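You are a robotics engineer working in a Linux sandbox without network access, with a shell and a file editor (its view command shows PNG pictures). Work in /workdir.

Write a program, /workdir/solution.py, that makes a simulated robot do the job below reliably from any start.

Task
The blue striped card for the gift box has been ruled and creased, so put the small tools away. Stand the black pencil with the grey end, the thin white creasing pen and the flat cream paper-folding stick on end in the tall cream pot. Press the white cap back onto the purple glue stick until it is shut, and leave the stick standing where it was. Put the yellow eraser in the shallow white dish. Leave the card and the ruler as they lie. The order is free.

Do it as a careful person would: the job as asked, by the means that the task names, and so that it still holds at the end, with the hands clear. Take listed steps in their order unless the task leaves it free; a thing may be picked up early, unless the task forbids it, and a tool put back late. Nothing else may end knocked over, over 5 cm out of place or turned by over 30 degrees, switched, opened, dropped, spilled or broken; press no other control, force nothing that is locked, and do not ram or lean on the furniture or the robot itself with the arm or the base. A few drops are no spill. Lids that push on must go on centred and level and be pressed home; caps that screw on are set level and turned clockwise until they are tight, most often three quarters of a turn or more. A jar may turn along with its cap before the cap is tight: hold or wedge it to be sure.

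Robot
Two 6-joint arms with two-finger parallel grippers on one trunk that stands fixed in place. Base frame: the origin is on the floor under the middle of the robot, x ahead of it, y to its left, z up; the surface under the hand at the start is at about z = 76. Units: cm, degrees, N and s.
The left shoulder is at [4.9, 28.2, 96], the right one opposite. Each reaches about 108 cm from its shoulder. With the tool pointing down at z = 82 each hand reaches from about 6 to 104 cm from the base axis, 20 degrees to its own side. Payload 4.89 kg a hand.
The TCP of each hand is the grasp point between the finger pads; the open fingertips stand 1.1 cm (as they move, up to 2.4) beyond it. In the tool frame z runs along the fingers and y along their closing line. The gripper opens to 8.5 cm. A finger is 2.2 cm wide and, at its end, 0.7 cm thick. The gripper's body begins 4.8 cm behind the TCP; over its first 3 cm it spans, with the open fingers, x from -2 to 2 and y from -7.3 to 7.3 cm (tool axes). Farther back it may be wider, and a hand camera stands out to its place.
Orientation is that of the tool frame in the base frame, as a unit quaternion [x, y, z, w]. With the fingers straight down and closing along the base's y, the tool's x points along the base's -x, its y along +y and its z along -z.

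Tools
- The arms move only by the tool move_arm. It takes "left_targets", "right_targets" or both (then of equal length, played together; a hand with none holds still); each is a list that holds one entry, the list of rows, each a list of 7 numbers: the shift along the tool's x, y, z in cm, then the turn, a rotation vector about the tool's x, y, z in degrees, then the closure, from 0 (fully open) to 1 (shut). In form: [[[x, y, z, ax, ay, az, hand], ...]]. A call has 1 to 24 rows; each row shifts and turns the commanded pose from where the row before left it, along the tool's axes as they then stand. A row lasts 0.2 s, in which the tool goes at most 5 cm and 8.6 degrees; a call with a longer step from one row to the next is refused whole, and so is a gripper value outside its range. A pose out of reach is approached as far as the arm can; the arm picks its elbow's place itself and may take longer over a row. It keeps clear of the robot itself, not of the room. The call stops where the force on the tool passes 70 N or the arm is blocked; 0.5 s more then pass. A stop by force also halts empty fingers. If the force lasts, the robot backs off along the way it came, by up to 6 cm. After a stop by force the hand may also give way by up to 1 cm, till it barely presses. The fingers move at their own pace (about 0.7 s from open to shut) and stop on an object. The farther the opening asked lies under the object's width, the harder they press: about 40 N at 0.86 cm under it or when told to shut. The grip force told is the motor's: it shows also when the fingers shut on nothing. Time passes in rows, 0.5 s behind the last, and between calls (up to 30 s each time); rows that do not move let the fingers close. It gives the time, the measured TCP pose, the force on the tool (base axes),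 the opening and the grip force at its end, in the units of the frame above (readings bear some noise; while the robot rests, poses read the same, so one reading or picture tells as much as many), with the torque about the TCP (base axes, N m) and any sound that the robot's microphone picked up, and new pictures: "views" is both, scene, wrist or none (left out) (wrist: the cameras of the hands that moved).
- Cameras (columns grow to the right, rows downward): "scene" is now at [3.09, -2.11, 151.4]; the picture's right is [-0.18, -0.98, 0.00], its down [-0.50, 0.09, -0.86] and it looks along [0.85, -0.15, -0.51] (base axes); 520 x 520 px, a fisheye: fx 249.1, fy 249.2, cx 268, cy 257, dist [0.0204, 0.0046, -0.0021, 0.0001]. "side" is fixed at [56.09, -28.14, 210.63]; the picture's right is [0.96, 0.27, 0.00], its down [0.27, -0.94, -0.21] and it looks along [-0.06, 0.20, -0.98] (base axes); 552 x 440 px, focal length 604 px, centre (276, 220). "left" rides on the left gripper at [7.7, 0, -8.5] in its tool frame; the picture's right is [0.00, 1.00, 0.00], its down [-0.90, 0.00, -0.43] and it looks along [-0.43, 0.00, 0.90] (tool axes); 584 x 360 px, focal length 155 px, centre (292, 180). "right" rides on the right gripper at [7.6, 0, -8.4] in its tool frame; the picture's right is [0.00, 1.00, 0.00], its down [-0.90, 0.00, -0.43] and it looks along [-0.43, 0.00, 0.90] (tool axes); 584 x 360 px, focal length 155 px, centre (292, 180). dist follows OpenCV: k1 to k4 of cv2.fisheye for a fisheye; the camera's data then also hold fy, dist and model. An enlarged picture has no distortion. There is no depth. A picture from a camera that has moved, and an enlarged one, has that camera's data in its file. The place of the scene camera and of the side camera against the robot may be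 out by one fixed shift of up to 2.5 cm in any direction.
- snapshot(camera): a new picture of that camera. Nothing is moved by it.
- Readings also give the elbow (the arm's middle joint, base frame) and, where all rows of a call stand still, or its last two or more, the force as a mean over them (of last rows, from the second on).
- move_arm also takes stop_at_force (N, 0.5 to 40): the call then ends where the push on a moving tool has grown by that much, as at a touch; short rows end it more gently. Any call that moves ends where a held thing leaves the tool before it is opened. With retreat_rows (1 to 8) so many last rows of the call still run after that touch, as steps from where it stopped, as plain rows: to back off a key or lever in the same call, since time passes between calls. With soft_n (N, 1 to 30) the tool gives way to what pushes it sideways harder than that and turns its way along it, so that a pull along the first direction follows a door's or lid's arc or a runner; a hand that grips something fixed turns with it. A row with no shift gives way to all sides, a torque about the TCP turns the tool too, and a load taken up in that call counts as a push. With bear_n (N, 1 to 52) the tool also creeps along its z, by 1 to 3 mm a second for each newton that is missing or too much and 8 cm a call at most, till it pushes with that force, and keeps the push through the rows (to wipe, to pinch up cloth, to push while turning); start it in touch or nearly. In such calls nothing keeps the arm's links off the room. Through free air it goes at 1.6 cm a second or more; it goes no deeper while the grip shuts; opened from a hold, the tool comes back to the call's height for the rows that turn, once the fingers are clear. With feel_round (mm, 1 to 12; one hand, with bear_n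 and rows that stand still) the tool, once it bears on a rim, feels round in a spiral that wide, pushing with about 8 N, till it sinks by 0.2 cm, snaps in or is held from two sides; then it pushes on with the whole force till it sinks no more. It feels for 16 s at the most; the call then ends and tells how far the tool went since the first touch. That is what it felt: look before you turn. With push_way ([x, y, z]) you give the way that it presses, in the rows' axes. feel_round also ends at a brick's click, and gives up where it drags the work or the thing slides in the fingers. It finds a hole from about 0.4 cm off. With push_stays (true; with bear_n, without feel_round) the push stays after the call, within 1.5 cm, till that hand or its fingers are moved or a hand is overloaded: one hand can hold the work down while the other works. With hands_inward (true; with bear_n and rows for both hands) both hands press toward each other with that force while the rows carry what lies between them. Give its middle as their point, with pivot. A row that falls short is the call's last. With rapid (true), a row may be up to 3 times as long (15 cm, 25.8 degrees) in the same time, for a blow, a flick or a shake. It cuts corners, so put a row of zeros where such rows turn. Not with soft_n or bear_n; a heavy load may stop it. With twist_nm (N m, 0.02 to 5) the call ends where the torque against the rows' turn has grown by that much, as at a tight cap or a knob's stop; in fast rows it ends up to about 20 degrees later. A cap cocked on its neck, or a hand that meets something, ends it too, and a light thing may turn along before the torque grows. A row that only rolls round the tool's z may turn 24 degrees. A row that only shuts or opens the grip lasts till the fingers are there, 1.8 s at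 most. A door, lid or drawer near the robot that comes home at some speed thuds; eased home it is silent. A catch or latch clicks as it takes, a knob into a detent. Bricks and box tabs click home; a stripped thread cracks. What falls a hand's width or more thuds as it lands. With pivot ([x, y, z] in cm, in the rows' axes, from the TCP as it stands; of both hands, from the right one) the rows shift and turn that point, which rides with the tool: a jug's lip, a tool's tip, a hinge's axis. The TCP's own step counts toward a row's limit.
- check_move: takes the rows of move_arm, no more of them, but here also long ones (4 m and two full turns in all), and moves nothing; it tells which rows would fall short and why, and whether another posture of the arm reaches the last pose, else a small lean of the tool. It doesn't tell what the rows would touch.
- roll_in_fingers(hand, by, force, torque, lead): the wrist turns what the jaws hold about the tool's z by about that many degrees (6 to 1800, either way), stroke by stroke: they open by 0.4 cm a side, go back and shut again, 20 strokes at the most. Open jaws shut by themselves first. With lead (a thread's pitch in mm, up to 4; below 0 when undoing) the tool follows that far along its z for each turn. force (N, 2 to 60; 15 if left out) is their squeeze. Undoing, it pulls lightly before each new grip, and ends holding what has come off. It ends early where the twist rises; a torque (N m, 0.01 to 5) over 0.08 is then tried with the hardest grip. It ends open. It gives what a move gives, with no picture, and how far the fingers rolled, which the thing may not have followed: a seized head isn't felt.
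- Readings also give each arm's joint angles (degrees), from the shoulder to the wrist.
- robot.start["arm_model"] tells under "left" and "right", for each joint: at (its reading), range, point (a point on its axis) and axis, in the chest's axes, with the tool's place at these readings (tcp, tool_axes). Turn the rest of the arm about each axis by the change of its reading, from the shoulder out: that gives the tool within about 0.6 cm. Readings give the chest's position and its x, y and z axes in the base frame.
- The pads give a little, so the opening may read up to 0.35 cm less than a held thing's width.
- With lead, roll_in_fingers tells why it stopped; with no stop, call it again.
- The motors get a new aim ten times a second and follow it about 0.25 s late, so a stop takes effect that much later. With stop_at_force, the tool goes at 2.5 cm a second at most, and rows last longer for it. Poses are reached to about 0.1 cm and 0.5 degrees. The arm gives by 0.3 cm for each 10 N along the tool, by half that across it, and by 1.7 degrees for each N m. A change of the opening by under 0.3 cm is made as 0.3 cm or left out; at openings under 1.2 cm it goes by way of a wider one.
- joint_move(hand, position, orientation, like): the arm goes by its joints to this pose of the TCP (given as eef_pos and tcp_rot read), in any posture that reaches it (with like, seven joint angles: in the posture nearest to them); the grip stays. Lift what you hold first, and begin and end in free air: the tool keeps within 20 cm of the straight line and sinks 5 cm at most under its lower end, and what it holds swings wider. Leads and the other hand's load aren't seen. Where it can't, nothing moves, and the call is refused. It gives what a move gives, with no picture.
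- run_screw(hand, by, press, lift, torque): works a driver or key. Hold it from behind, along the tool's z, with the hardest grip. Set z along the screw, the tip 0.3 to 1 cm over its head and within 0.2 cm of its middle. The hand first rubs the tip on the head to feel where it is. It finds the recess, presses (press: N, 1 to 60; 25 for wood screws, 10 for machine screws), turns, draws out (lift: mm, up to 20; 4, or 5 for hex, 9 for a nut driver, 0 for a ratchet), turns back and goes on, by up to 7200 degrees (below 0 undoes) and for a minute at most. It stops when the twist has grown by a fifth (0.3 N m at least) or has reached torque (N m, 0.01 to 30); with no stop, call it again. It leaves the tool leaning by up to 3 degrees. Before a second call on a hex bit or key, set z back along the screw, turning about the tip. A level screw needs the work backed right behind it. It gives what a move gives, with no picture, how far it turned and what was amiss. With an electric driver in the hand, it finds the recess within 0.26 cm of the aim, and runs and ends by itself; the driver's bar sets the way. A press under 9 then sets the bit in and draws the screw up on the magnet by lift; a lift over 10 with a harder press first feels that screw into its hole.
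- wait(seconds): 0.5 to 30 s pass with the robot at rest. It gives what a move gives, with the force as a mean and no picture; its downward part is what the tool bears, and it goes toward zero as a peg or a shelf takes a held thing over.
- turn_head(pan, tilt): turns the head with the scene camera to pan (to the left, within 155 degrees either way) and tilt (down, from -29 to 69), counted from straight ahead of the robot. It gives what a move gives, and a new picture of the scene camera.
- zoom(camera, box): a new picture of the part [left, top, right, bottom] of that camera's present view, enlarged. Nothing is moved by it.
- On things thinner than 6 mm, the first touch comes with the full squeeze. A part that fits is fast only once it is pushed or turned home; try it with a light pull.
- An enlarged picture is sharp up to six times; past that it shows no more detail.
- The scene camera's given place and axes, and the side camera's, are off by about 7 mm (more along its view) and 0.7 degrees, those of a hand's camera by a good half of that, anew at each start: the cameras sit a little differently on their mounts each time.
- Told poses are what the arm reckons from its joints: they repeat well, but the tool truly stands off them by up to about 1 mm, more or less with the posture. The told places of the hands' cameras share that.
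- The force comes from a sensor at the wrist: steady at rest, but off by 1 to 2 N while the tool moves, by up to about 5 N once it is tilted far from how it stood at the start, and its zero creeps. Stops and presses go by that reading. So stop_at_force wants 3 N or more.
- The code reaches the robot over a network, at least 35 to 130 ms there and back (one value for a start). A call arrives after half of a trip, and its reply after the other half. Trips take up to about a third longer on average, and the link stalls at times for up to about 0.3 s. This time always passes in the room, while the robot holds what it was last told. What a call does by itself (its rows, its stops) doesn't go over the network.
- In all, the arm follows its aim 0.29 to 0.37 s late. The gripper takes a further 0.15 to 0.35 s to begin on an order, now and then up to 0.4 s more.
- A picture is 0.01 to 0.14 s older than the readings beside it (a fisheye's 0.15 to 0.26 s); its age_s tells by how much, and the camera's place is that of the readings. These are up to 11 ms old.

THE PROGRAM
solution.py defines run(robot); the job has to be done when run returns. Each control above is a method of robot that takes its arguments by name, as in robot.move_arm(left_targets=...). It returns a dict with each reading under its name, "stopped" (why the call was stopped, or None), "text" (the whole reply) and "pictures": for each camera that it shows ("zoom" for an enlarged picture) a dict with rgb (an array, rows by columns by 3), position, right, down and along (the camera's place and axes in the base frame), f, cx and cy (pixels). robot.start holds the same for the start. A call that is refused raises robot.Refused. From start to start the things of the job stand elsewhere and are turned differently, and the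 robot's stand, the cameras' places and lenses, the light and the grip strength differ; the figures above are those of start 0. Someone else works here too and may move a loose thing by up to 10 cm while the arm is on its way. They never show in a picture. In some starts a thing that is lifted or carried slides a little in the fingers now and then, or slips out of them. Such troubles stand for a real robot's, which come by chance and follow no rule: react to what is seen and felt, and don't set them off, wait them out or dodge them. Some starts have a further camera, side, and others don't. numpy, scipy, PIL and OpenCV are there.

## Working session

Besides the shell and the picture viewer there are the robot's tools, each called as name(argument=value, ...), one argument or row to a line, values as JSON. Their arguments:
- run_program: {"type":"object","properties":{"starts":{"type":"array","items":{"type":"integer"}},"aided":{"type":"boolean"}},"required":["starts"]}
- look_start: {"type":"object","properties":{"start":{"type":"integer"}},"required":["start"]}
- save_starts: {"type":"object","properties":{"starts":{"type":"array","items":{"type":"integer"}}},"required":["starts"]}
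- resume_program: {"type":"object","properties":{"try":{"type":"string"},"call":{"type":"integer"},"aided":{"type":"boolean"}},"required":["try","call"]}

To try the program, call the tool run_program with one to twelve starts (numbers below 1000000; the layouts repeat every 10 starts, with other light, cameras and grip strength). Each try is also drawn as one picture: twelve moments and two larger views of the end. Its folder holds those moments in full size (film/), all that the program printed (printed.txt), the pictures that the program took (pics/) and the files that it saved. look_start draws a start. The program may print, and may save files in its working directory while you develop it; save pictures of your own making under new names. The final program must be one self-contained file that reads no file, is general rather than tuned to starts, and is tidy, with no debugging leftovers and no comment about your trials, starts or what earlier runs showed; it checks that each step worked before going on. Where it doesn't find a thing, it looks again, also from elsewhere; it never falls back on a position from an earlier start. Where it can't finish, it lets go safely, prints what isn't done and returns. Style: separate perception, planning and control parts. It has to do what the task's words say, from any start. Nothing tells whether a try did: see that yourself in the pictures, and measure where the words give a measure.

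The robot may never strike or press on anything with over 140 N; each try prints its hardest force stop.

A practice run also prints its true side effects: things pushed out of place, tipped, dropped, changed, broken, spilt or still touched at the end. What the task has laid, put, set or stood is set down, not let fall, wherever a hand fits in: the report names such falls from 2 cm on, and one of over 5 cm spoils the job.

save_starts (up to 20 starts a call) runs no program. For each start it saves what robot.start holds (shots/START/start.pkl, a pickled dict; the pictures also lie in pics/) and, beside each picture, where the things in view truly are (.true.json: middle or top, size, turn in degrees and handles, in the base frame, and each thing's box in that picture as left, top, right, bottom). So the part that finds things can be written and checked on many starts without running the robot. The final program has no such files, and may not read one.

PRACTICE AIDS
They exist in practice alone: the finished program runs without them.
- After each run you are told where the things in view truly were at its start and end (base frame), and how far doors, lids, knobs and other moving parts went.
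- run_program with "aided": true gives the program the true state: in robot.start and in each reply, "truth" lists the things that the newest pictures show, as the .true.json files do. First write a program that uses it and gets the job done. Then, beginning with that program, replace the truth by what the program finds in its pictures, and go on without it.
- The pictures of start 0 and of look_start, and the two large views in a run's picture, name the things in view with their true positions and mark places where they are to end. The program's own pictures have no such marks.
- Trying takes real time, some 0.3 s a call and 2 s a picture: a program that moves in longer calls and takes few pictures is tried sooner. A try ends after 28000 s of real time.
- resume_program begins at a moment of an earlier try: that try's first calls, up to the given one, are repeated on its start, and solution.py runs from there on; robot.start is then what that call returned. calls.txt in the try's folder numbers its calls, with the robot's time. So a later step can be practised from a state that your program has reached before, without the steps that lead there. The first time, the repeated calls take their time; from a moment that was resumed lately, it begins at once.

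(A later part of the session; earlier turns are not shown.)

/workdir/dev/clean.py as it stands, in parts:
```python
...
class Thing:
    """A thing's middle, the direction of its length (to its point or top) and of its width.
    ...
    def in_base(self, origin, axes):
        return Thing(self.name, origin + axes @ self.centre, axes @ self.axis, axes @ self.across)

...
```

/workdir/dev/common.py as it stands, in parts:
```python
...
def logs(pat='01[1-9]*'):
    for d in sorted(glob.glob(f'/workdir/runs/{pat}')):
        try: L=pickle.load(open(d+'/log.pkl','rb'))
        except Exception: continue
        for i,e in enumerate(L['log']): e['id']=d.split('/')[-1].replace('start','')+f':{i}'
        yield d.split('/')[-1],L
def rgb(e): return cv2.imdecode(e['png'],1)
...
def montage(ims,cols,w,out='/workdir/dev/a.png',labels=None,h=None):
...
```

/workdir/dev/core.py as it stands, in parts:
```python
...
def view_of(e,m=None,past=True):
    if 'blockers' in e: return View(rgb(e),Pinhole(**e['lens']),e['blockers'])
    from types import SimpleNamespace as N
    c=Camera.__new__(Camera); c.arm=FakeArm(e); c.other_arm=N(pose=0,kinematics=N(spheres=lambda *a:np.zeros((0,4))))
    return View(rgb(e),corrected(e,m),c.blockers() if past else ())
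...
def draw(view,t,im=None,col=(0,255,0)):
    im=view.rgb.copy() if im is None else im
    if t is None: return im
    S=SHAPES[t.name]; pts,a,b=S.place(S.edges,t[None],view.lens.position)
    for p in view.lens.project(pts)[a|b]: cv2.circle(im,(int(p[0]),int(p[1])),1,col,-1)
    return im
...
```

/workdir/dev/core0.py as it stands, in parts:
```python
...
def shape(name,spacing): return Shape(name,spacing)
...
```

```bash
cd /workdir/runs; cut -c1-190 013_start121/printed.txt | head -150; wc -l 013*/printed.txt
```

```text
   5    8.1  mount_error  -> [-0.24 -0.22  0.17] (0.6s)
   6    8.1  mount_error  -> [-0.11 -0.33  0.03] (0.7s)
   6    8.1  take_stock 
  20   12.1   desk_corner  -> [ 35.5 -65.5] (0.0s)
  20   12.1    best 0.51 <pot [ 50.6  -13.81  80.5 ] [0. 0. 1.] err [ 0.3  -0.61  0.  ]> next [0.28]
  20   12.1    best 0.78 <pot [ 50.7  -12.91  80.5 ] [0. 0. 1.] err [0.4  0.29 0.  ]> next [0.23]
  20   12.1   search pot [ 35.5 -65.5] [104.  60.] -> True (1.2s)
  20   12.1    best 0.64 <dish [ 56.31 -42.65  77.85] [0. 0. 1.] err [ 0.41 -0.85 -0.05]> next [0.35]
  20   12.1    best 0.70 <dish [ 56.07 -41.49  77.85] [0. 0. 1.] err [ 0.17  0.31 -0.05]> next [0.34]
  20   12.1   search dish [ 35.5 -65.5] [104.  60.] -> True (0.6s)
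  20   12.1    best 0.75 <glue stick [43.54 -3.   79.7 ] [0. 0. 1.] err [ 0.14 -0.5   0.  ]> next [0.11]
  20   12.1    best 0.71 <glue stick [43.84 -2.11 79.7 ] [0. 0. 1.] err [0.44 0.39 0.  ]> next [0.09]
  20   12.1   search glue stick [ 35.5 -65.5] [104.  60.] -> True (0.5s)
  20   12.1    best 0.65 <cap [48.18 -0.45 77.25] [0. 0. 1.] err(stale) [ 0.18 -0.45  0.05]> next [0.61]
  20   12.1    best 0.72 <cap [48.45  0.36 77.25] [0. 0. 1.] err(stale) [0.45 0.36 0.05]> next [0.49]
  20   12.1   search cap [ 35.5 -65.5] [104.  60.] -> True (2.8s)
  20   12.1    best 0.65 <eraser [ 72.   -29.13  76.55] [-0.81 -0.59  0.  ] err [ 0.4  -0.63  0.05]> next []
  20   12.1    best 0.57 <eraser [ 71.92 -28.41  76.55] [-0.79 -0.61  0.  ] err [0.32 0.09 0.05]> next [0.29]
  20   12.1   search eraser [ 35.5 -65.5] [104.  60.] -> True (1.7s)
  20   12.1    best 0.67 <folding stick [ 78.07 -25.02  76.3 ] [-0.1   0.99  0.  ] err [ 0.47 -0.72  0.  ]> next [0.61]
  20   12.1    best 0.71 <folding stick [ 78.12 -24.2   76.3 ] [-0.08  1.    0.  ] err [0.52 0.1  0.  ]> next [0.67]
  20   12.1   search folding stick [ 35.5 -65.5] [104.  60.] -> True (1.3s)
  20   12.1    best 0.80 <pen [ 75.61 -10.35  76.5 ] [-0.61  0.79  0.  ] err [ 0.41 -0.35  0.  ]> next [0.5]
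  20   12.1    best 0.74 <pen [76.02 -9.62 76.5 ] [-0.59  0.8   0.  ] err [0.82 0.38 0.  ]> next [0.35]
  20   12.1   search pen [ 35.5 -65.5] [104.  60.] -> True (1.7s)
  20   12.1    best 0.82 <pencil [89.78  9.22 76.36] [ 0.51 -0.86  0.  ] err [ 0.08 -0.08 -0.04]> next [0.67]
  20   12.1    best 0.82 <pencil [90.58  9.87 76.36] [ 0.51 -0.86  0.  ] err [ 0.88  0.57 -0.04]> next [0.55]
  20   12.1   search pencil [ 35.5 -65.5] [104.  60.] -> True (0.9s)
  20   12.1  fit_cap 
  20   12.1   pick cap
  20   12.1    best_grasp  -> right [48.45  0.36 79.19 30.    0.  ] gap 4.1 (0.2s)
  20   12.1    go right [48.45  0.36 83.19 30.    0.  ] cap
  22   27.6      find_near  -> 0.65 <cap [48.11  0.16 77.25] [0. 0. 1.] err [0.11 0.16 0.05]> (0.3s)
  22   27.6     track cap -> 0.39 (0.3s)
  23   27.6      find_near  -> 0.17 <glue stick [43.85 -2.25 79.7 ] [0. 0. 1.] err [0.45 0.25 0.  ]> (0.1s)
  24   27.6      find_near  -> 0.67 <glue stick [43.53 -2.97 79.7 ] [0. 0. 1.] err [ 0.13 -0.47  0.  ]> (0.1s)
  24   27.6     track glue stick -> 0.03 (0.2s)
  25   27.6      find_near  -> 0.59 <pot [ 50.3  -13.11  80.5 ] [0. 0. 1.] err [0.   0.09 0.  ]> (0.2s)
  25   27.6     track pot -> 0.44 (0.2s)
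  27   30.5      find_near  -> 0.70 <cap [44.16 -1.6  77.25] [0. 0. 1.] err [-3.84 -1.6   0.05] BIGERR> (0.3s)
  27   30.5     track cap -> 4.32 (0.4s)
  28   30.5      find_near  -> 0.18 <glue stick [43.45 -2.41 79.7 ] [0. 0. 1.] err [0.05 0.09 0.  ]> (0.1s)
  29   30.5      find_near  -> 0.68 <glue stick [43.53 -2.98 79.7 ] [0. 0. 1.] err [ 0.13 -0.48  0.  ]> (0.1s)
  29   30.5     track glue stick -> 0.02 (0.3s)
  30   30.5      find_near  -> 0.54 <pot [ 50.17 -13.18  80.5 ] [0. 0. 1.] err [-0.13  0.02  0.  ]> (0.2s)
  30   30.5     track pot -> 0.15 (0.2s)
  30   30.5    best_grasp  -> right [44.16 -1.6  79.19 60.    0.  ] gap 4.1 (0.2s)
  30   30.5    go right [44.16 -1.6  83.19 60.    0.  ] cap
  32   34.9      find_near  -> 0.67 <cap [48.01  0.17 77.25] [0. 0. 1.] err [0.01 0.17 0.05]> (0.3s)
  32   34.9     track cap -> 4.24 (0.3s)
  33   34.9      find_near  -> 0.60 <glue stick [43.38 -2.32 79.7 ] [0. 0. 1.] err [-0.02  0.18  0.  ]> (0.1s)
  33   34.9     track glue stick -> 0.68 (0.1s)
  34   34.9      find_near  -> 0.69 <pot [ 50.23 -13.08  80.5 ] [0. 0. 1.] err [-0.07  0.12  0.  ]> (0.2s)
  34   34.9     track pot -> 0.12 (0.2s)
  34   34.9    best_grasp  -> right [48.01  0.17 79.19  0.    0.  ] gap 4.1 (0.2s)
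  34   34.9    go right [48.01  0.17 83.19  0.    0.  ] cap
  36   38.5      find_near  -> 0.73 <cap [43.94 -2.87 77.25] [0. 0. 1.] err [-4.06 -2.87  0.05] BIGERR> (0.3s)
  36   38.5     track cap -> 5.08 (0.3s)
  37   38.5      find_near  -> 0.38 <glue stick [43.45 -2.41 79.7 ] [0. 0. 1.] err [0.05 0.09 0.  ]> (0.1s)
  38   38.5      find_near  -> 0.68 <glue stick [43.52 -2.98 79.7 ] [0. 0. 1.] err [ 0.12 -0.48  0.  ]> (0.1s)
  38   38.5     track glue stick -> 0.00 (0.3s)
  39   38.5      find_near  -> 0.55 <pot [ 50.36 -13.22  80.5 ] [0. 0. 1.] err [ 0.06 -0.02  0.  ]> (0.2s)
  39   38.5     track pot -> 0.19 (0.2s)
  39   38.5    best_grasp  -> right [ 43.94  -2.87  79.19 -45.     0.  ] gap 4.1 (0.2s)
  39   38.5    go right [ 43.94  -2.87  83.19 -45.     0.  ] cap
  41   42.1      find_near  -> 0.69 <cap [48.15 -0.09 77.25] [0. 0. 1.] err [ 0.15 -0.09  0.05]> (0.4s)
  41   42.1     track cap -> 5.05 (0.4s)
  42   42.1      find_near  -> 0.63 <glue stick [43.5  -2.52 79.7 ] [0. 0. 1.] err [ 0.1  -0.02  0.  ]> (0.1s)
  42   42.1     track glue stick -> 0.24 (0.1s)
  43   42.1      find_near  -> 0.56 <pot [ 50.37 -13.34  80.5 ] [0. 0. 1.] err [ 0.07 -0.14  0.  ]> (0.2s)
  43   42.1     track pot -> 0.12 (0.2s)
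  43   42.1    best_grasp  -> right [48.15 -0.09 79.19  0.    0.  ] gap 4.1 (0.2s)
  43   42.1    go right [48.15 -0.09 83.19  0.    0.  ] cap
  45   45.5      find_near  -> 0.76 <cap [43.94 -2.81 77.25] [0. 0. 1.] err [-4.06 -2.81  0.05] BIGERR> (0.3s)
  45   45.5     track cap -> 5.01 (0.3s)
  46   45.5      find_near  -> 0.32 <glue stick [43.51 -2.38 79.7 ] [0. 0. 1.] err [0.11 0.12 0.  ]> (0.1s)
  47   45.5      find_near  -> 0.67 <glue stick [43.52 -2.98 79.7 ] [0. 0. 1.] err [ 0.12 -0.48  0.  ]> (0.1s)
  47   45.5     track glue stick -> 0.00 (0.3s)
  48   45.5      find_near  -> 0.52 <pot [ 50.42 -13.24  80.5 ] [0. 0. 1.] err [ 0.12 -0.04  0.  ]> (0.2s)
  48   45.5     track pot -> 0.11 (0.2s)
  48   45.5    best_grasp  -> right [ 43.94  -2.81  79.19 -30.     0.  ] gap 4.1 (0.2s)
  48   45.5    go right [ 43.94  -2.81  83.19 -30.     0.  ] cap
  50   48.6      find_near  -> 0.67 <cap [48.18 -0.07 77.25] [0. 0. 1.] err [ 0.18 -0.07  0.05]> (0.3s)
  50   48.6     track cap -> 5.05 (0.3s)
  51   48.6      find_near  -> 0.57 <glue stick [43.55 -2.52 79.7 ] [0. 0. 1.] err [ 0.15 -0.02  0.  ]> (0.1s)
  51   48.6     track glue stick -> 0.05 (0.1s)
  52   48.6      find_near  -> 0.54 <pot [ 50.36 -13.28  80.5 ] [0. 0. 1.] err [ 0.06 -0.08  0.  ]> (0.2s)
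  52   48.6     track pot -> 0.07 (0.2s)
Setback with the cap: the cap does not stay put.
  52   48.6  recover 
  52   48.6   take_stock 
  67   56.2    desk_corner  -> [ 35.5 -65.5] (0.0s)
  67   56.2     best 0.54 <pot [ 50.6  -13.82  80.5 ] [0. 0. 1.] err [ 0.3  -0.62  0.  ]> next [0.26]
  67   56.2     best 0.77 <pot [ 50.7  -12.93  80.5 ] [0. 0. 1.] err [0.4  0.27 0.  ]> next [0.29]
  67   56.2    search pot [ 35.5 -65.5] [104.  60.] -> True (1.2s)
  67   56.2     best 0.69 <dish [ 56.02 -41.79  78.45] [0. 0. 1.] err [0.12 0.01 0.55]> next [0.35]
  67   56.2     best 0.72 <dish [ 55.79 -41.4   78.45] [0. 0. 1.] err [-0.11  0.4   0.55]> next [0.35]
  67   56.2    search dish [ 35.5 -65.5] [104.  60.] -> True (0.7s)
  67   56.2     best 0.73 <glue stick [43.53 -3.01 79.7 ] [0. 0. 1.] err [ 0.13 -0.51  0.  ]> next [0.11]
  67   56.2     best 0.73 <glue stick [43.81 -2.14 79.7 ] [0. 0. 1.] err [0.41 0.36 0.  ]> next [0.09]
  67   56.2    search glue stick [ 35.5 -65.5] [104.  60.] -> True (0.6s)
  67   56.2     best 0.65 <cap [48.13 -0.46 77.25] [0. 0. 1.] err(stale) [ 0.13 -0.46  0.05]> next [0.57]
  67   56.2     best 0.69 <cap [48.48  0.35 77.25] [0. 0. 1.] err(stale) [0.48 0.35 0.05]> next [0.48]
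  67   56.2    search cap [ 35.5 -65.5] [104.  60.] -> True (2.8s)
  67   56.2     best 0.66 <eraser [ 71.69 -28.69  76.97] [-0.81 -0.59  0.  ] err [ 0.09 -0.19  0.47]> next []
  67   56.2     best 0.63 <eraser [ 71.95 -28.37  76.55] [-0.8 -0.6  0. ] err [0.35 0.13 0.05]> next [0.35]
  67   56.2    search eraser [ 35.5 -65.5] [104.  60.] -> True (1.8s)
  67   56.2     best 0.66 <folding stick [ 78.07 -24.96  76.3 ] [-0.1   0.99  0.  ] err [ 0.47 -0.66  0.  ]> next [0.58]
  67   56.2     best 0.73 <folding stick [ 78.11 -24.18  76.3 ] [-0.08  1.    0.  ] err [0.51 0.12 0.  ]> next [0.66]
  67   56.2    search folding stick [ 35.5 -65.5] [104.  60.] -> True (1.2s)
  67   56.2     best 0.80 <pen [ 75.57 -10.35  76.5 ] [-0.61  0.79  0.  ] err [ 0.37 -0.35  0.  ]> next [0.43]
  67   56.2     best 0.77 <pen [76.02 -9.61 76.5 ] [-0.59  0.81  0.  ] err [0.82 0.39 0.  ]> next [0.38]
  67   56.2    search pen [ 35.5 -65.5] [104.  60.] -> True (1.4s)
  67   56.2     best 0.82 <pencil [89.78  9.21 76.36] [ 0.51 -0.86  0.  ] err [ 0.08 -0.09 -0.04]> next [0.63]
  67   56.2     best 0.84 <pencil [90.57  9.81 76.36] [ 0.49 -0.87  0.  ] err [ 0.87  0.51 -0.04]> next [0.58]
  67   56.2    search pencil [ 35.5 -65.5] [104.  60.] -> True (0.9s)
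  67   56.2  fit_cap 
  67   56.2   pick cap
  67   56.2    best_grasp  -> left [  48.18   -0.07   79.19 -150.      0.  ] gap 4.1 (0.2s)
  67   56.2    go left [  48.18   -0.07   83.19 -150.      0.  ] cap
  69   73.5      find_near  -> 0.67 <cap [47.97 -0.21 77.25] [0. 0. 1.] err [-0.03 -0.21  0.05]> (0.4s)
  69   73.5     track cap -> 0.26 (0.4s)
  70   73.5      find_near  -> 0.64 <glue stick [43.39 -2.69 79.7 ] [0. 0. 1.] err [-0.01 -0.19  0.  ]> (0.1s)
  70   73.5     track glue stick -> 0.23 (0.2s)
  71   73.5      find_near  -> 0.59 <pot [ 50.36 -13.38  80.5 ] [0. 0. 1.] err [ 0.06 -0.18  0.  ]> (0.2s)
  71   73.5     track pot -> 0.10 (0.2s)
  73   76.5      find_near  -> 0.73 <cap [47.99 -0.25 77.25] [0. 0. 1.] err [-0.01 -0.25  0.05]> (0.4s)
  73   76.5     track cap -> 0.04 (0.5s)
  74   76.5      find_near  -> 0.77 <glue stick [43.35 -2.8  79.7 ] [0. 0. 1.] err [-0.05 -0.3   0.  ]> (0.1s)
  74   76.5     track glue stick -> 0.11 (0.1s)
  75   76.5      find_near  -> 0.23 <pot [ 50.09 -13.47  80.5 ] [0. 0. 1.] err [-0.21 -0.27  0.  ]> (0.2s)
  76   76.5      find_near  -> 0.70 <pot [ 50.74 -12.97  80.5 ] [0. 0. 1.] err [0.44 0.23 0.  ]> (0.2s)
  76   76.5     track pot -> 0.00 (0.4s)
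  77   76.5     find_near  -> 0.81 <cap [48.   -0.21 77.25] [0. 0. 1.] err [ 0.   -0.21  0.05]> (0.2s)
  77   76.5    measure left cap -> 0.04 (0.2s)
  82   85.2    fit_in_hand  -> 0.38 <cap [48.17 -0.34 80.39] [0.05 0.05 1.  ] err [ 0.07 -0.14  0.19]> (0.3s)
  83   85.2     find_near  -> 0.75 <dish [ 55.8  -41.48  78.45] [0. 0. 1.] err [-0.1   0.32  0.55]> (0.1s)
  83   85.2    track dish -> 0.09 (0.1s)
  84   85.2     find_near  -> 0.67 <glue stick [43.39 -2.75 79.7 ] [0. 0. 1.] err [-0.01 -0.25  0.  ]> (0.1s)
  84   85.2    track glue stick -> 0.06 (0.1s)
  85   85.2     find_near  -> 0.20 <pot [ 50.11 -13.06  80.5 ] [0. 0. 1.] err [-0.19  0.14  0.  ]> (0.2s)
  86   85.2     find_near  -> 0.70 <pot [ 50.71 -12.98  80.5 ] [0. 0. 1.] err [0.41 0.22 0.  ]> (0.2s)
  86   85.2    track pot -> 0.00 (0.4s)
  86   85.2   go left [  42.45   -3.43   88.16 -150.     -0.03] glue stick
  88   89.9     find_near  -> 0.57 <glue stick [43.37 -2.7  79.7 ] [0. 0. 1.] err [-0.03 -0.2   0.  ]> (0.1s)
  88   89.9    track glue stick -> 0.05 (0.1s)
  89   89.9     find_near  -> 0.47 <pot [ 50.4 -13.4  80.5] [0. 0. 1.] err [ 0.1 -0.2  0. ]> (0.2s)
  89   89.9    track pot -> 0.04 (0.2s)
  90   89.9   fit_in_hand  -> 0.46 <cap [42.23 -3.76 87.89] [-0.66 -0.4   0.64] err [-0.37 -0.36  1.69] BIGERR> (0.3s)
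  91   89.9    find_near  -> 0.88 <glue stick [43.37 -2.69 79.7 ] [0. 0. 1.] err [-0.03 -0.19  0.  ]> (0.1s)
  284 013_start120/printed.txt
  426 013_start121/printed.txt
  710 total
```

View /workdir/runs/013_start121/film.png

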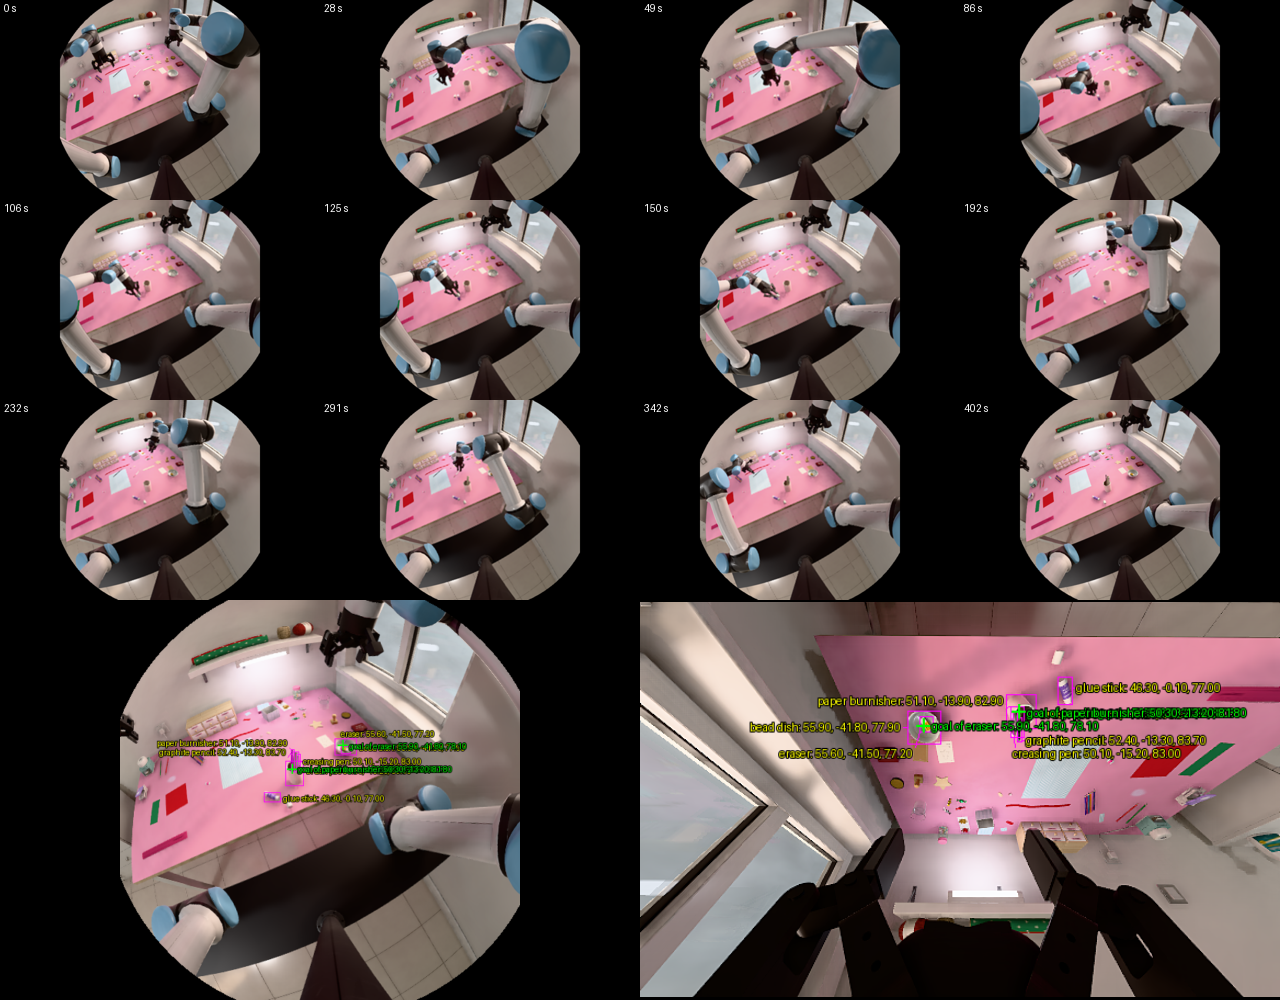

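```bash
cd /workdir/dev; cat > v.py <<'EOF'
# v.py RUN_START call call ... : show logged views with the world as known after them
from core import *
a,b=sys.argv[1].split('_'); L=next(logs(f'{a}_start{b}'))[1]; ims=[];lab=[]
for c in sys.argv[2:]:
    i=[k for k,e in enumerate(L['log']) if e['call']==int(c)][0]; e=L['log'][i]; nx=L['log'][min(i+1,len(L['log'])-1)]
    v=view_of(e); im=v.rgb.copy()
    for n,t in nx['world'].items(): draw(v,Thing(**t),im)
    if nx['held'] and e['held']: draw(v,Thing(**nx['held']).in_base(*e['tool'][:2]),im,(0,255,255))
    ims.append(im); lab.append(f"{c} {e['side']} {e['tag']}")
n=len(ims); cols=1 if n==1 else 2 if n<=4 else 3
montage(ims,cols,min(1300//cols,max(700,ims[0].shape[1])),labels=lab)
EOF
python v.py 013_121 27 36 82 90 23 75; sed -n 150,200p ../runs/013_start121/printed.txt | cut -c1-170 | grep -v "find_near"; grep -E "fit_in_hand|Setback|BIGERR|HEARD" ../runs/013_start120/printed.txt | cut -c1-170; cat t_held.py
```

```text
  91   89.9   measure left glue stick -> 0.01 (0.1s)
  93   95.5   stop: stopped in row 7 (left hand): the force on the tool changed  [42.94 -2.96 85.03] [0.7 0.2 1. ]
  94   97.4   stop: stopped in row 3 (left hand): the force on the tool changed  [42.86 -2.94 84.98] [1.  0.2 1. ]
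  95   99.0   go left [  42.69   -2.97   86.1  -150.    -50.43] glue stick
  97  100.7    track glue stick -> 0.06 (0.1s)
  99  100.7    track pot -> 0.00 (0.4s)
 100  100.7   fit_in_hand  -> 0.53 <cap [41.83 -3.68 85.27] [-0.06 -0.01  1.  ] err [0.33 0.02 0.57]> (0.3s)
 101  100.7   measure left glue stick -> 0.09 (0.1s)
 107  113.8   stop: stopped in row 3 (left hand): the force on the tool changed  [44.62 -1.85 85.21] [ 1.6 -0.8 -0.1]
 108  115.2   stop: stopped in row 4 (left hand): the force on the tool changed  [44.58 -1.8  85.17] [ 1.6 -0.6  1.3]
 109  117.0   go left [  43.36   -2.54   86.88 -150.    -53.62] glue stick
 111  118.0    track glue stick -> 0.07 (0.2s)
 113  118.0    track pot -> 0.00 (0.5s)
 114  118.0   fit_in_hand  -> 0.48 <cap [42.44 -3.39 85.35] [-0.11  0.02  0.99] err [ 0.44 -0.09 -0.25]> (0.4s)
 115  118.0   measure left glue stick -> 0.08 (0.1s)
 121  131.3   stop: stopped in row 4 (left hand): the force on the tool changed  [44.49 -1.65 85.8 ] [ 1.2 -0.2  0.8]
 122  132.6   stop: stopped in row 3 (left hand): the force on the tool changed  [44.47 -1.67 85.73] [ 1.  -0.4  0.9]
 123  134.7   go left [  43.25   -2.3    87.56 -135.    -58.37] glue stick
 125  136.2    track glue stick -> 0.04 (0.2s)
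 126  136.2    track pot -> 0.00 (0.2s)
 127  136.2   fit_in_hand  -> 0.50 <cap [42.28 -3.5  87.6 ] [-0.02  0.13  0.99] err [ 0.08 -0.1   1.2 ]> (0.3s)
 128  136.2   measure left glue stick -> 0.10 (0.1s)
 137  151.7   track glue stick -> 0.00 (0.3s)
 139  156.9   leave left 2.00 [0. 0. 4.]
 141  160.3   confirm left cap
 142  160.3     fit_on_stick  -> 0.09 <cap [44.27 -1.93 82.96] [0. 0. 1.] err [5.57 3.57 5.86] BIGERR> (0.1s)
 142  160.3    contents left glue stick -> [] (0.1s)
 142  160.3    inspect glue stick ['left']
 142  160.3     go left [  44.9    -1.13   90.7  -135.      0.  ]
 147  164.2      track glue stick -> 0.00 (0.3s)
Setback with the cap: the glue stick cannot be made out from close by.
 147  164.2  recover 
 147  164.2   take_stock 
 164  175.3    desk_corner  -> [ 35.5 -65.5] (0.0s)
  20   11.7    best 0.42 <folding stick [34.11 57.11 76.3 ] [-0.  1.  0.] err [-36.59  68.61   0.  ] BIGERR> next [0.32]
  36   43.5    fit_in_hand  -> 0.76 <cap [48.13  9.97 80.24] [0.01 0.   1.  ] err [ 0.03 -0.03 -0.06]> (0.3s)
  40   43.5     find_near  -> 0.12 <pot [48.64  3.5  80.5 ] [0. 0. 1.] err [0.94 1.3  0.  ] BIGERR> (0.2s)
  50   52.9   fit_in_hand  -> 0.71 <cap [42.02 -3.14 86.11] [-0.    0.01  1.  ] err [-0.08 -0.04 -0.09]> (0.4s)
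  60   72.2   HEARD ['heard: snap']
  92  113.7     search_pot  -> 0.34 <folding stick [48.03 -0.28 83.56] [0.08 0.08 0.99] err [-22.67  11.22   7.26] BIGERR> (0.8s)
  92  113.7     search_pot  -> 0.23 <folding stick [48.38 -0.11 83.6 ] [-0.   -0.05 -1.  ] err [-22.32  11.39   7.3 ] BIGERR> (0.7s)
  92  113.7     search_pot  -> 0.09 <pen [48.88  0.18 83.17] [0.1  0.13 0.99] err [-32.12   9.58   6.67] BIGERR> (0.6s)
  92  113.7     search_pot  -> 0.34 <pen [45.03  3.24 83.23] [-0.1  -0.03 -0.99] err [-35.97  12.64   6.73] BIGERR> (0.6s)
  92  113.7     search_pot  -> 0.48 <pencil [47.9  -0.31 84.07] [0.08 0.1  0.99] err [-24.2  -27.81   7.67] BIGERR> (0.8s)
  92  113.7     search_pot  -> 0.25 <pencil [47.3   3.06 83.73] [ 0.32  0.1  -0.94] err [-24.8  -24.44   7.33] BIGERR> (0.8s)
  94  124.2      find_near  -> 0.10 <dish [ 52.71 -29.32  77.85] [0. 0. 1.] err [ 0.81  1.38 -0.05] BIGERR> (0.1s)
 106  136.7    fit_in_hand  -> 0.81 <folding stick [ 70.97 -11.55  79.26] [0.29 0.96 0.01] err [0.17 0.05 0.06]> (0.4s)
 115  145.7   fit_in_hand  -> 0.66 <folding stick [52.11  0.88 93.6 ] [-0.29  0.07 -0.95] err [ 0.21 -0.02 -0.1 ]> (0.4s)
 122  159.9     search_pot  -> 0.10 <pen [47.82 -0.03 83.24] [0.05 0.01 1.  ] err [-33.18   9.37   6.74] BIGERR> (0.6s)
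 122  159.9     search_pot  -> 0.51 <pen [45.32  2.41 83.23] [ 0.07 -0.06 -1.  ] err [-35.68  11.81   6.73] BIGERR> (0.6s)
 122  159.9     search_pot  -> 0.33 <pencil [46.74  3.74 83.53] [-0.35  0.01  0.94] err [-25.36 -23.76   7.13] BIGERR> (0.8s)
 122  159.9     search_pot  -> 0.35 <pencil [46.22  1.98 83.22] [ 0.43 -0.18 -0.88] err [-25.88 -25.52   6.82] BIGERR> (0.8s)
 129  176.8     search_pot  -> 0.09 <pen [48.84  0.41 83.24] [0.07 0.05 1.  ] err [-32.16   9.81   6.74] BIGERR> (0.6s)
 129  176.8     search_pot  -> 0.47 <pen [49.43  2.4  82.57] [-0.43  0.14 -0.89] err [-31.57  11.8    6.07] BIGERR> (0.6s)
 129  176.8     search_pot  -> 0.41 <pencil [47.82  3.4  83.85] [ 0.2  -0.1   0.97] err [-24.28 -24.1    7.45] BIGERR> (0.8s)
 129  176.8     search_pot  -> 0.27 <pencil [47.41  0.75 84.03] [-0.15 -0.02 -0.99] err [-24.69 -26.75   7.63] BIGERR> (0.8s)
 140  197.9    fit_in_hand  -> 0.56 <pen [81.06 -9.38 79.49] [-0.25 -0.97  0.02] err [ 0.06  0.12 -0.01]> (0.3s)
 148  209.6   fit_in_hand  -> 0.57 <pen [50.43  3.23 93.55] [-0.19  0.06 -0.98] err [-0.07  0.13  0.05]> (0.3s)
 156  223.6     search_pot  -> 0.27 <pencil [50.08  2.12 84.1 ] [ 0.04 -0.02  1.  ] err [-22.02 -25.38   7.7 ] BIGERR> (0.8s)
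 156  223.6     search_pot  -> 0.16 <pencil [49.29  2.54 84.01] [-0.01  0.17 -0.99] err [-22.81 -24.96   7.61] BIGERR> (0.8s)
 159  230.9     search_pot  -> 0.45 <pencil [46.99  1.03 84.03] [ 0.17 -0.03  0.99] err [-25.11 -26.47   7.63] BIGERR> (0.8s)
 159  230.9     search_pot  -> 0.46 <pencil [50.25  2.25 84.06] [-0.05  0.06 -1.  ] err [-21.85 -25.25   7.66] BIGERR> (0.8s)
 171  250.7    fit_in_hand  -> 0.70 <pencil [72.   27.28 79.09] [-0.7  -0.71 -0.04] err [-0.1  -0.22 -0.31]> (0.5s)
 183  262.7   fit_in_hand  -> 0.52 <pencil [48.85  0.05 94.52] [-0.13  0.05 -0.99] err [ 0.05  0.05 -0.28]> (0.5s)
 205  287.3    best 0.29 <eraser [ 94.86 -25.63  76.55] [ 0.89 -0.45  0.  ] err [42.66  4.97 -0.65] BIGERR> next [0.25]
 205  287.3    best 0.41 <folding stick [34.11 56.92 76.3 ] [-0. -1.  0.] err [-14.59  55.12  -6.5 ] BIGERR> next [0.33]
 205  287.3    best 0.46 <folding stick [33.57 33.81 76.3 ] [-0.01  1.    0.  ] err [-15.13  32.01  -6.5 ] BIGERR> next [0.43]
 205  287.3    best 0.23 <pen [ 97.99 -46.15  76.5 ] [ 0.64 -0.77  0.  ] err [ 48.79 -49.35  -6.4 ] BIGERR> next [0.15]
 205  287.3    best 0.36 <pen [34.23 36.95 76.5 ] [-0.01  1.    0.  ] err [-14.97  33.75  -6.4 ] BIGERR> next [0.24]
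 205  287.3    best 0.53 <pencil [95.23 44.26 76.36] [-0.87 -0.49  0.  ] err [46.83 43.76 -7.04] BIGERR> next [0.47]
 205  287.3    best 0.40 <pencil [34.35 33.7  76.36] [ 0.01 -1.    0.  ] err [-14.05  33.2   -7.04] BIGERR> next [0.36]
from core import *
np.set_printoptions(suppress=True,linewidth=160)
R=defaultdict(list); bad=[]
for run,L in logs(sys.argv[1]):
    m=pad_errors(L)
    for k,e in enumerate(L['log']):
        if e['tag'][0]!='held': continue
        n=e['tag'][1]
        if n=='eraser' or n in RODS and e['truth'][n]['foot_top_z'][0]<77.5 and e['truth'][n]['centre'][2]>82: continue
        v=view_of(e,m[e['side']],False)
        for pert in(0,1):
            a=FakeArm(e); a.to_base=lambda p,a=a: a.position+np.array(p)@a.axes.T; h0=a.held
            if pert: a.held=a.held.moved(np.r_[a.held.axis*RANDOM.choice([-1,1])*RANDOM.uniform(0.2,0.7),0,RANDOM.normal(0,8),0],np.array([0,0,2.]))
            sc,t=fit_in_hand(v,a); err=(t.centre-e['truth'][n]['centre'])@a.axes; ang=np.degrees(np.cross(h0.axis,t.axis@a.axes)[1])
            R[n,pert].append((sc,*err,ang))
            if sc<0.45 or np.abs(err).max()>0.5: bad.append((draw(v,t),f"{e['id'][4:]} {n[:4]} {pert} {sc:.2f} {err.round(1)} {ang:.0f}"))
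for n,r in R.items():
    r=np.array(r); print(n,len(r),'score',np.percentile(r[:,0],(0,10,50)).round(2),'mean',r[:,1:9].mean(0).round(2),'sd',r[:,1:9].std(0).round(2),'max',np.abs(r[:,1:9]).max(0).round(2))
print([b[1] for b in bad])
```

View /workdir/dev/a.png

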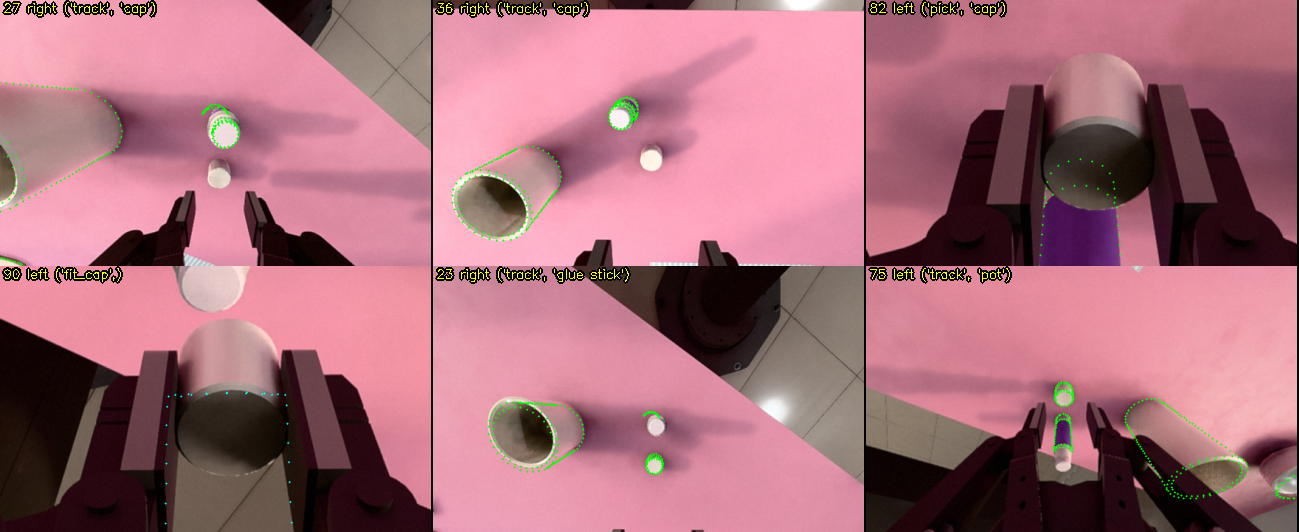

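```bash
cd /workdir/runs; grep -B1 -h "slid" 0*/printed.txt | cut -c1-150 | head -50; grep -l "left the tool" 0*/printed.txt
```

```text
dip [57.12, 21.13, 86.49] F [0.6, 0.1, -0.2] 20.2 [] [([56.4, 21.2, 84.7], 20), ([55.5, 21.1, 79.7], 0)]
slide [56.49, 21.16, 86.52] F [0.7, 0.2, -0.3] 19.8 [] [([55.8, 21.2, 84.7], 20), ([55.4, 21.2, 79.7], 2)]
--
dip [62.66, -2.45, 86.45] F [0.0, 0.1, -0.3] 20.9 [] [([62.0, -2.4, 84.6], 20), ([61.1, -2.5, 79.7], 0)]
slide [62.01, -2.47, 86.37] F [-0.2, -0.1, -0.6] 21.0 [] [([61.4, -2.5, 84.6], 20), ([61.0, -2.5, 79.7], 1)]
--
dip [44.26, 29.28, 86.48] F [0.0, 0.6, -0.2] 26.4 [] [([43.7, 29.2, 84.7], 20), ([42.7, 29.3, 79.7], 0)]
slide [43.64, 29.24, 86.48] F [-0.4, 0.6, -0.2] 26.8 [] [([43.0, 29.2, 84.6], 20), ([42.6, 29.3, 79.7], 1)]
--
  way 8.5 -15.0 11.0 [-0.6  1.7  0. ]
    slid [-0.13 -0.08  0.28] 82 1.15
--
  way 3.0 15.0 19.0 [-1.4 -0.4  0. ]
    slid [-0.14  0.09  0.31] 74 2.0
--
  way 9.9 120.0 3.0 [ 0.2 -1.6  0. ]
    slid [-0.11  0.21  0.29] 91 0.97
010_start0/printed.txt
```

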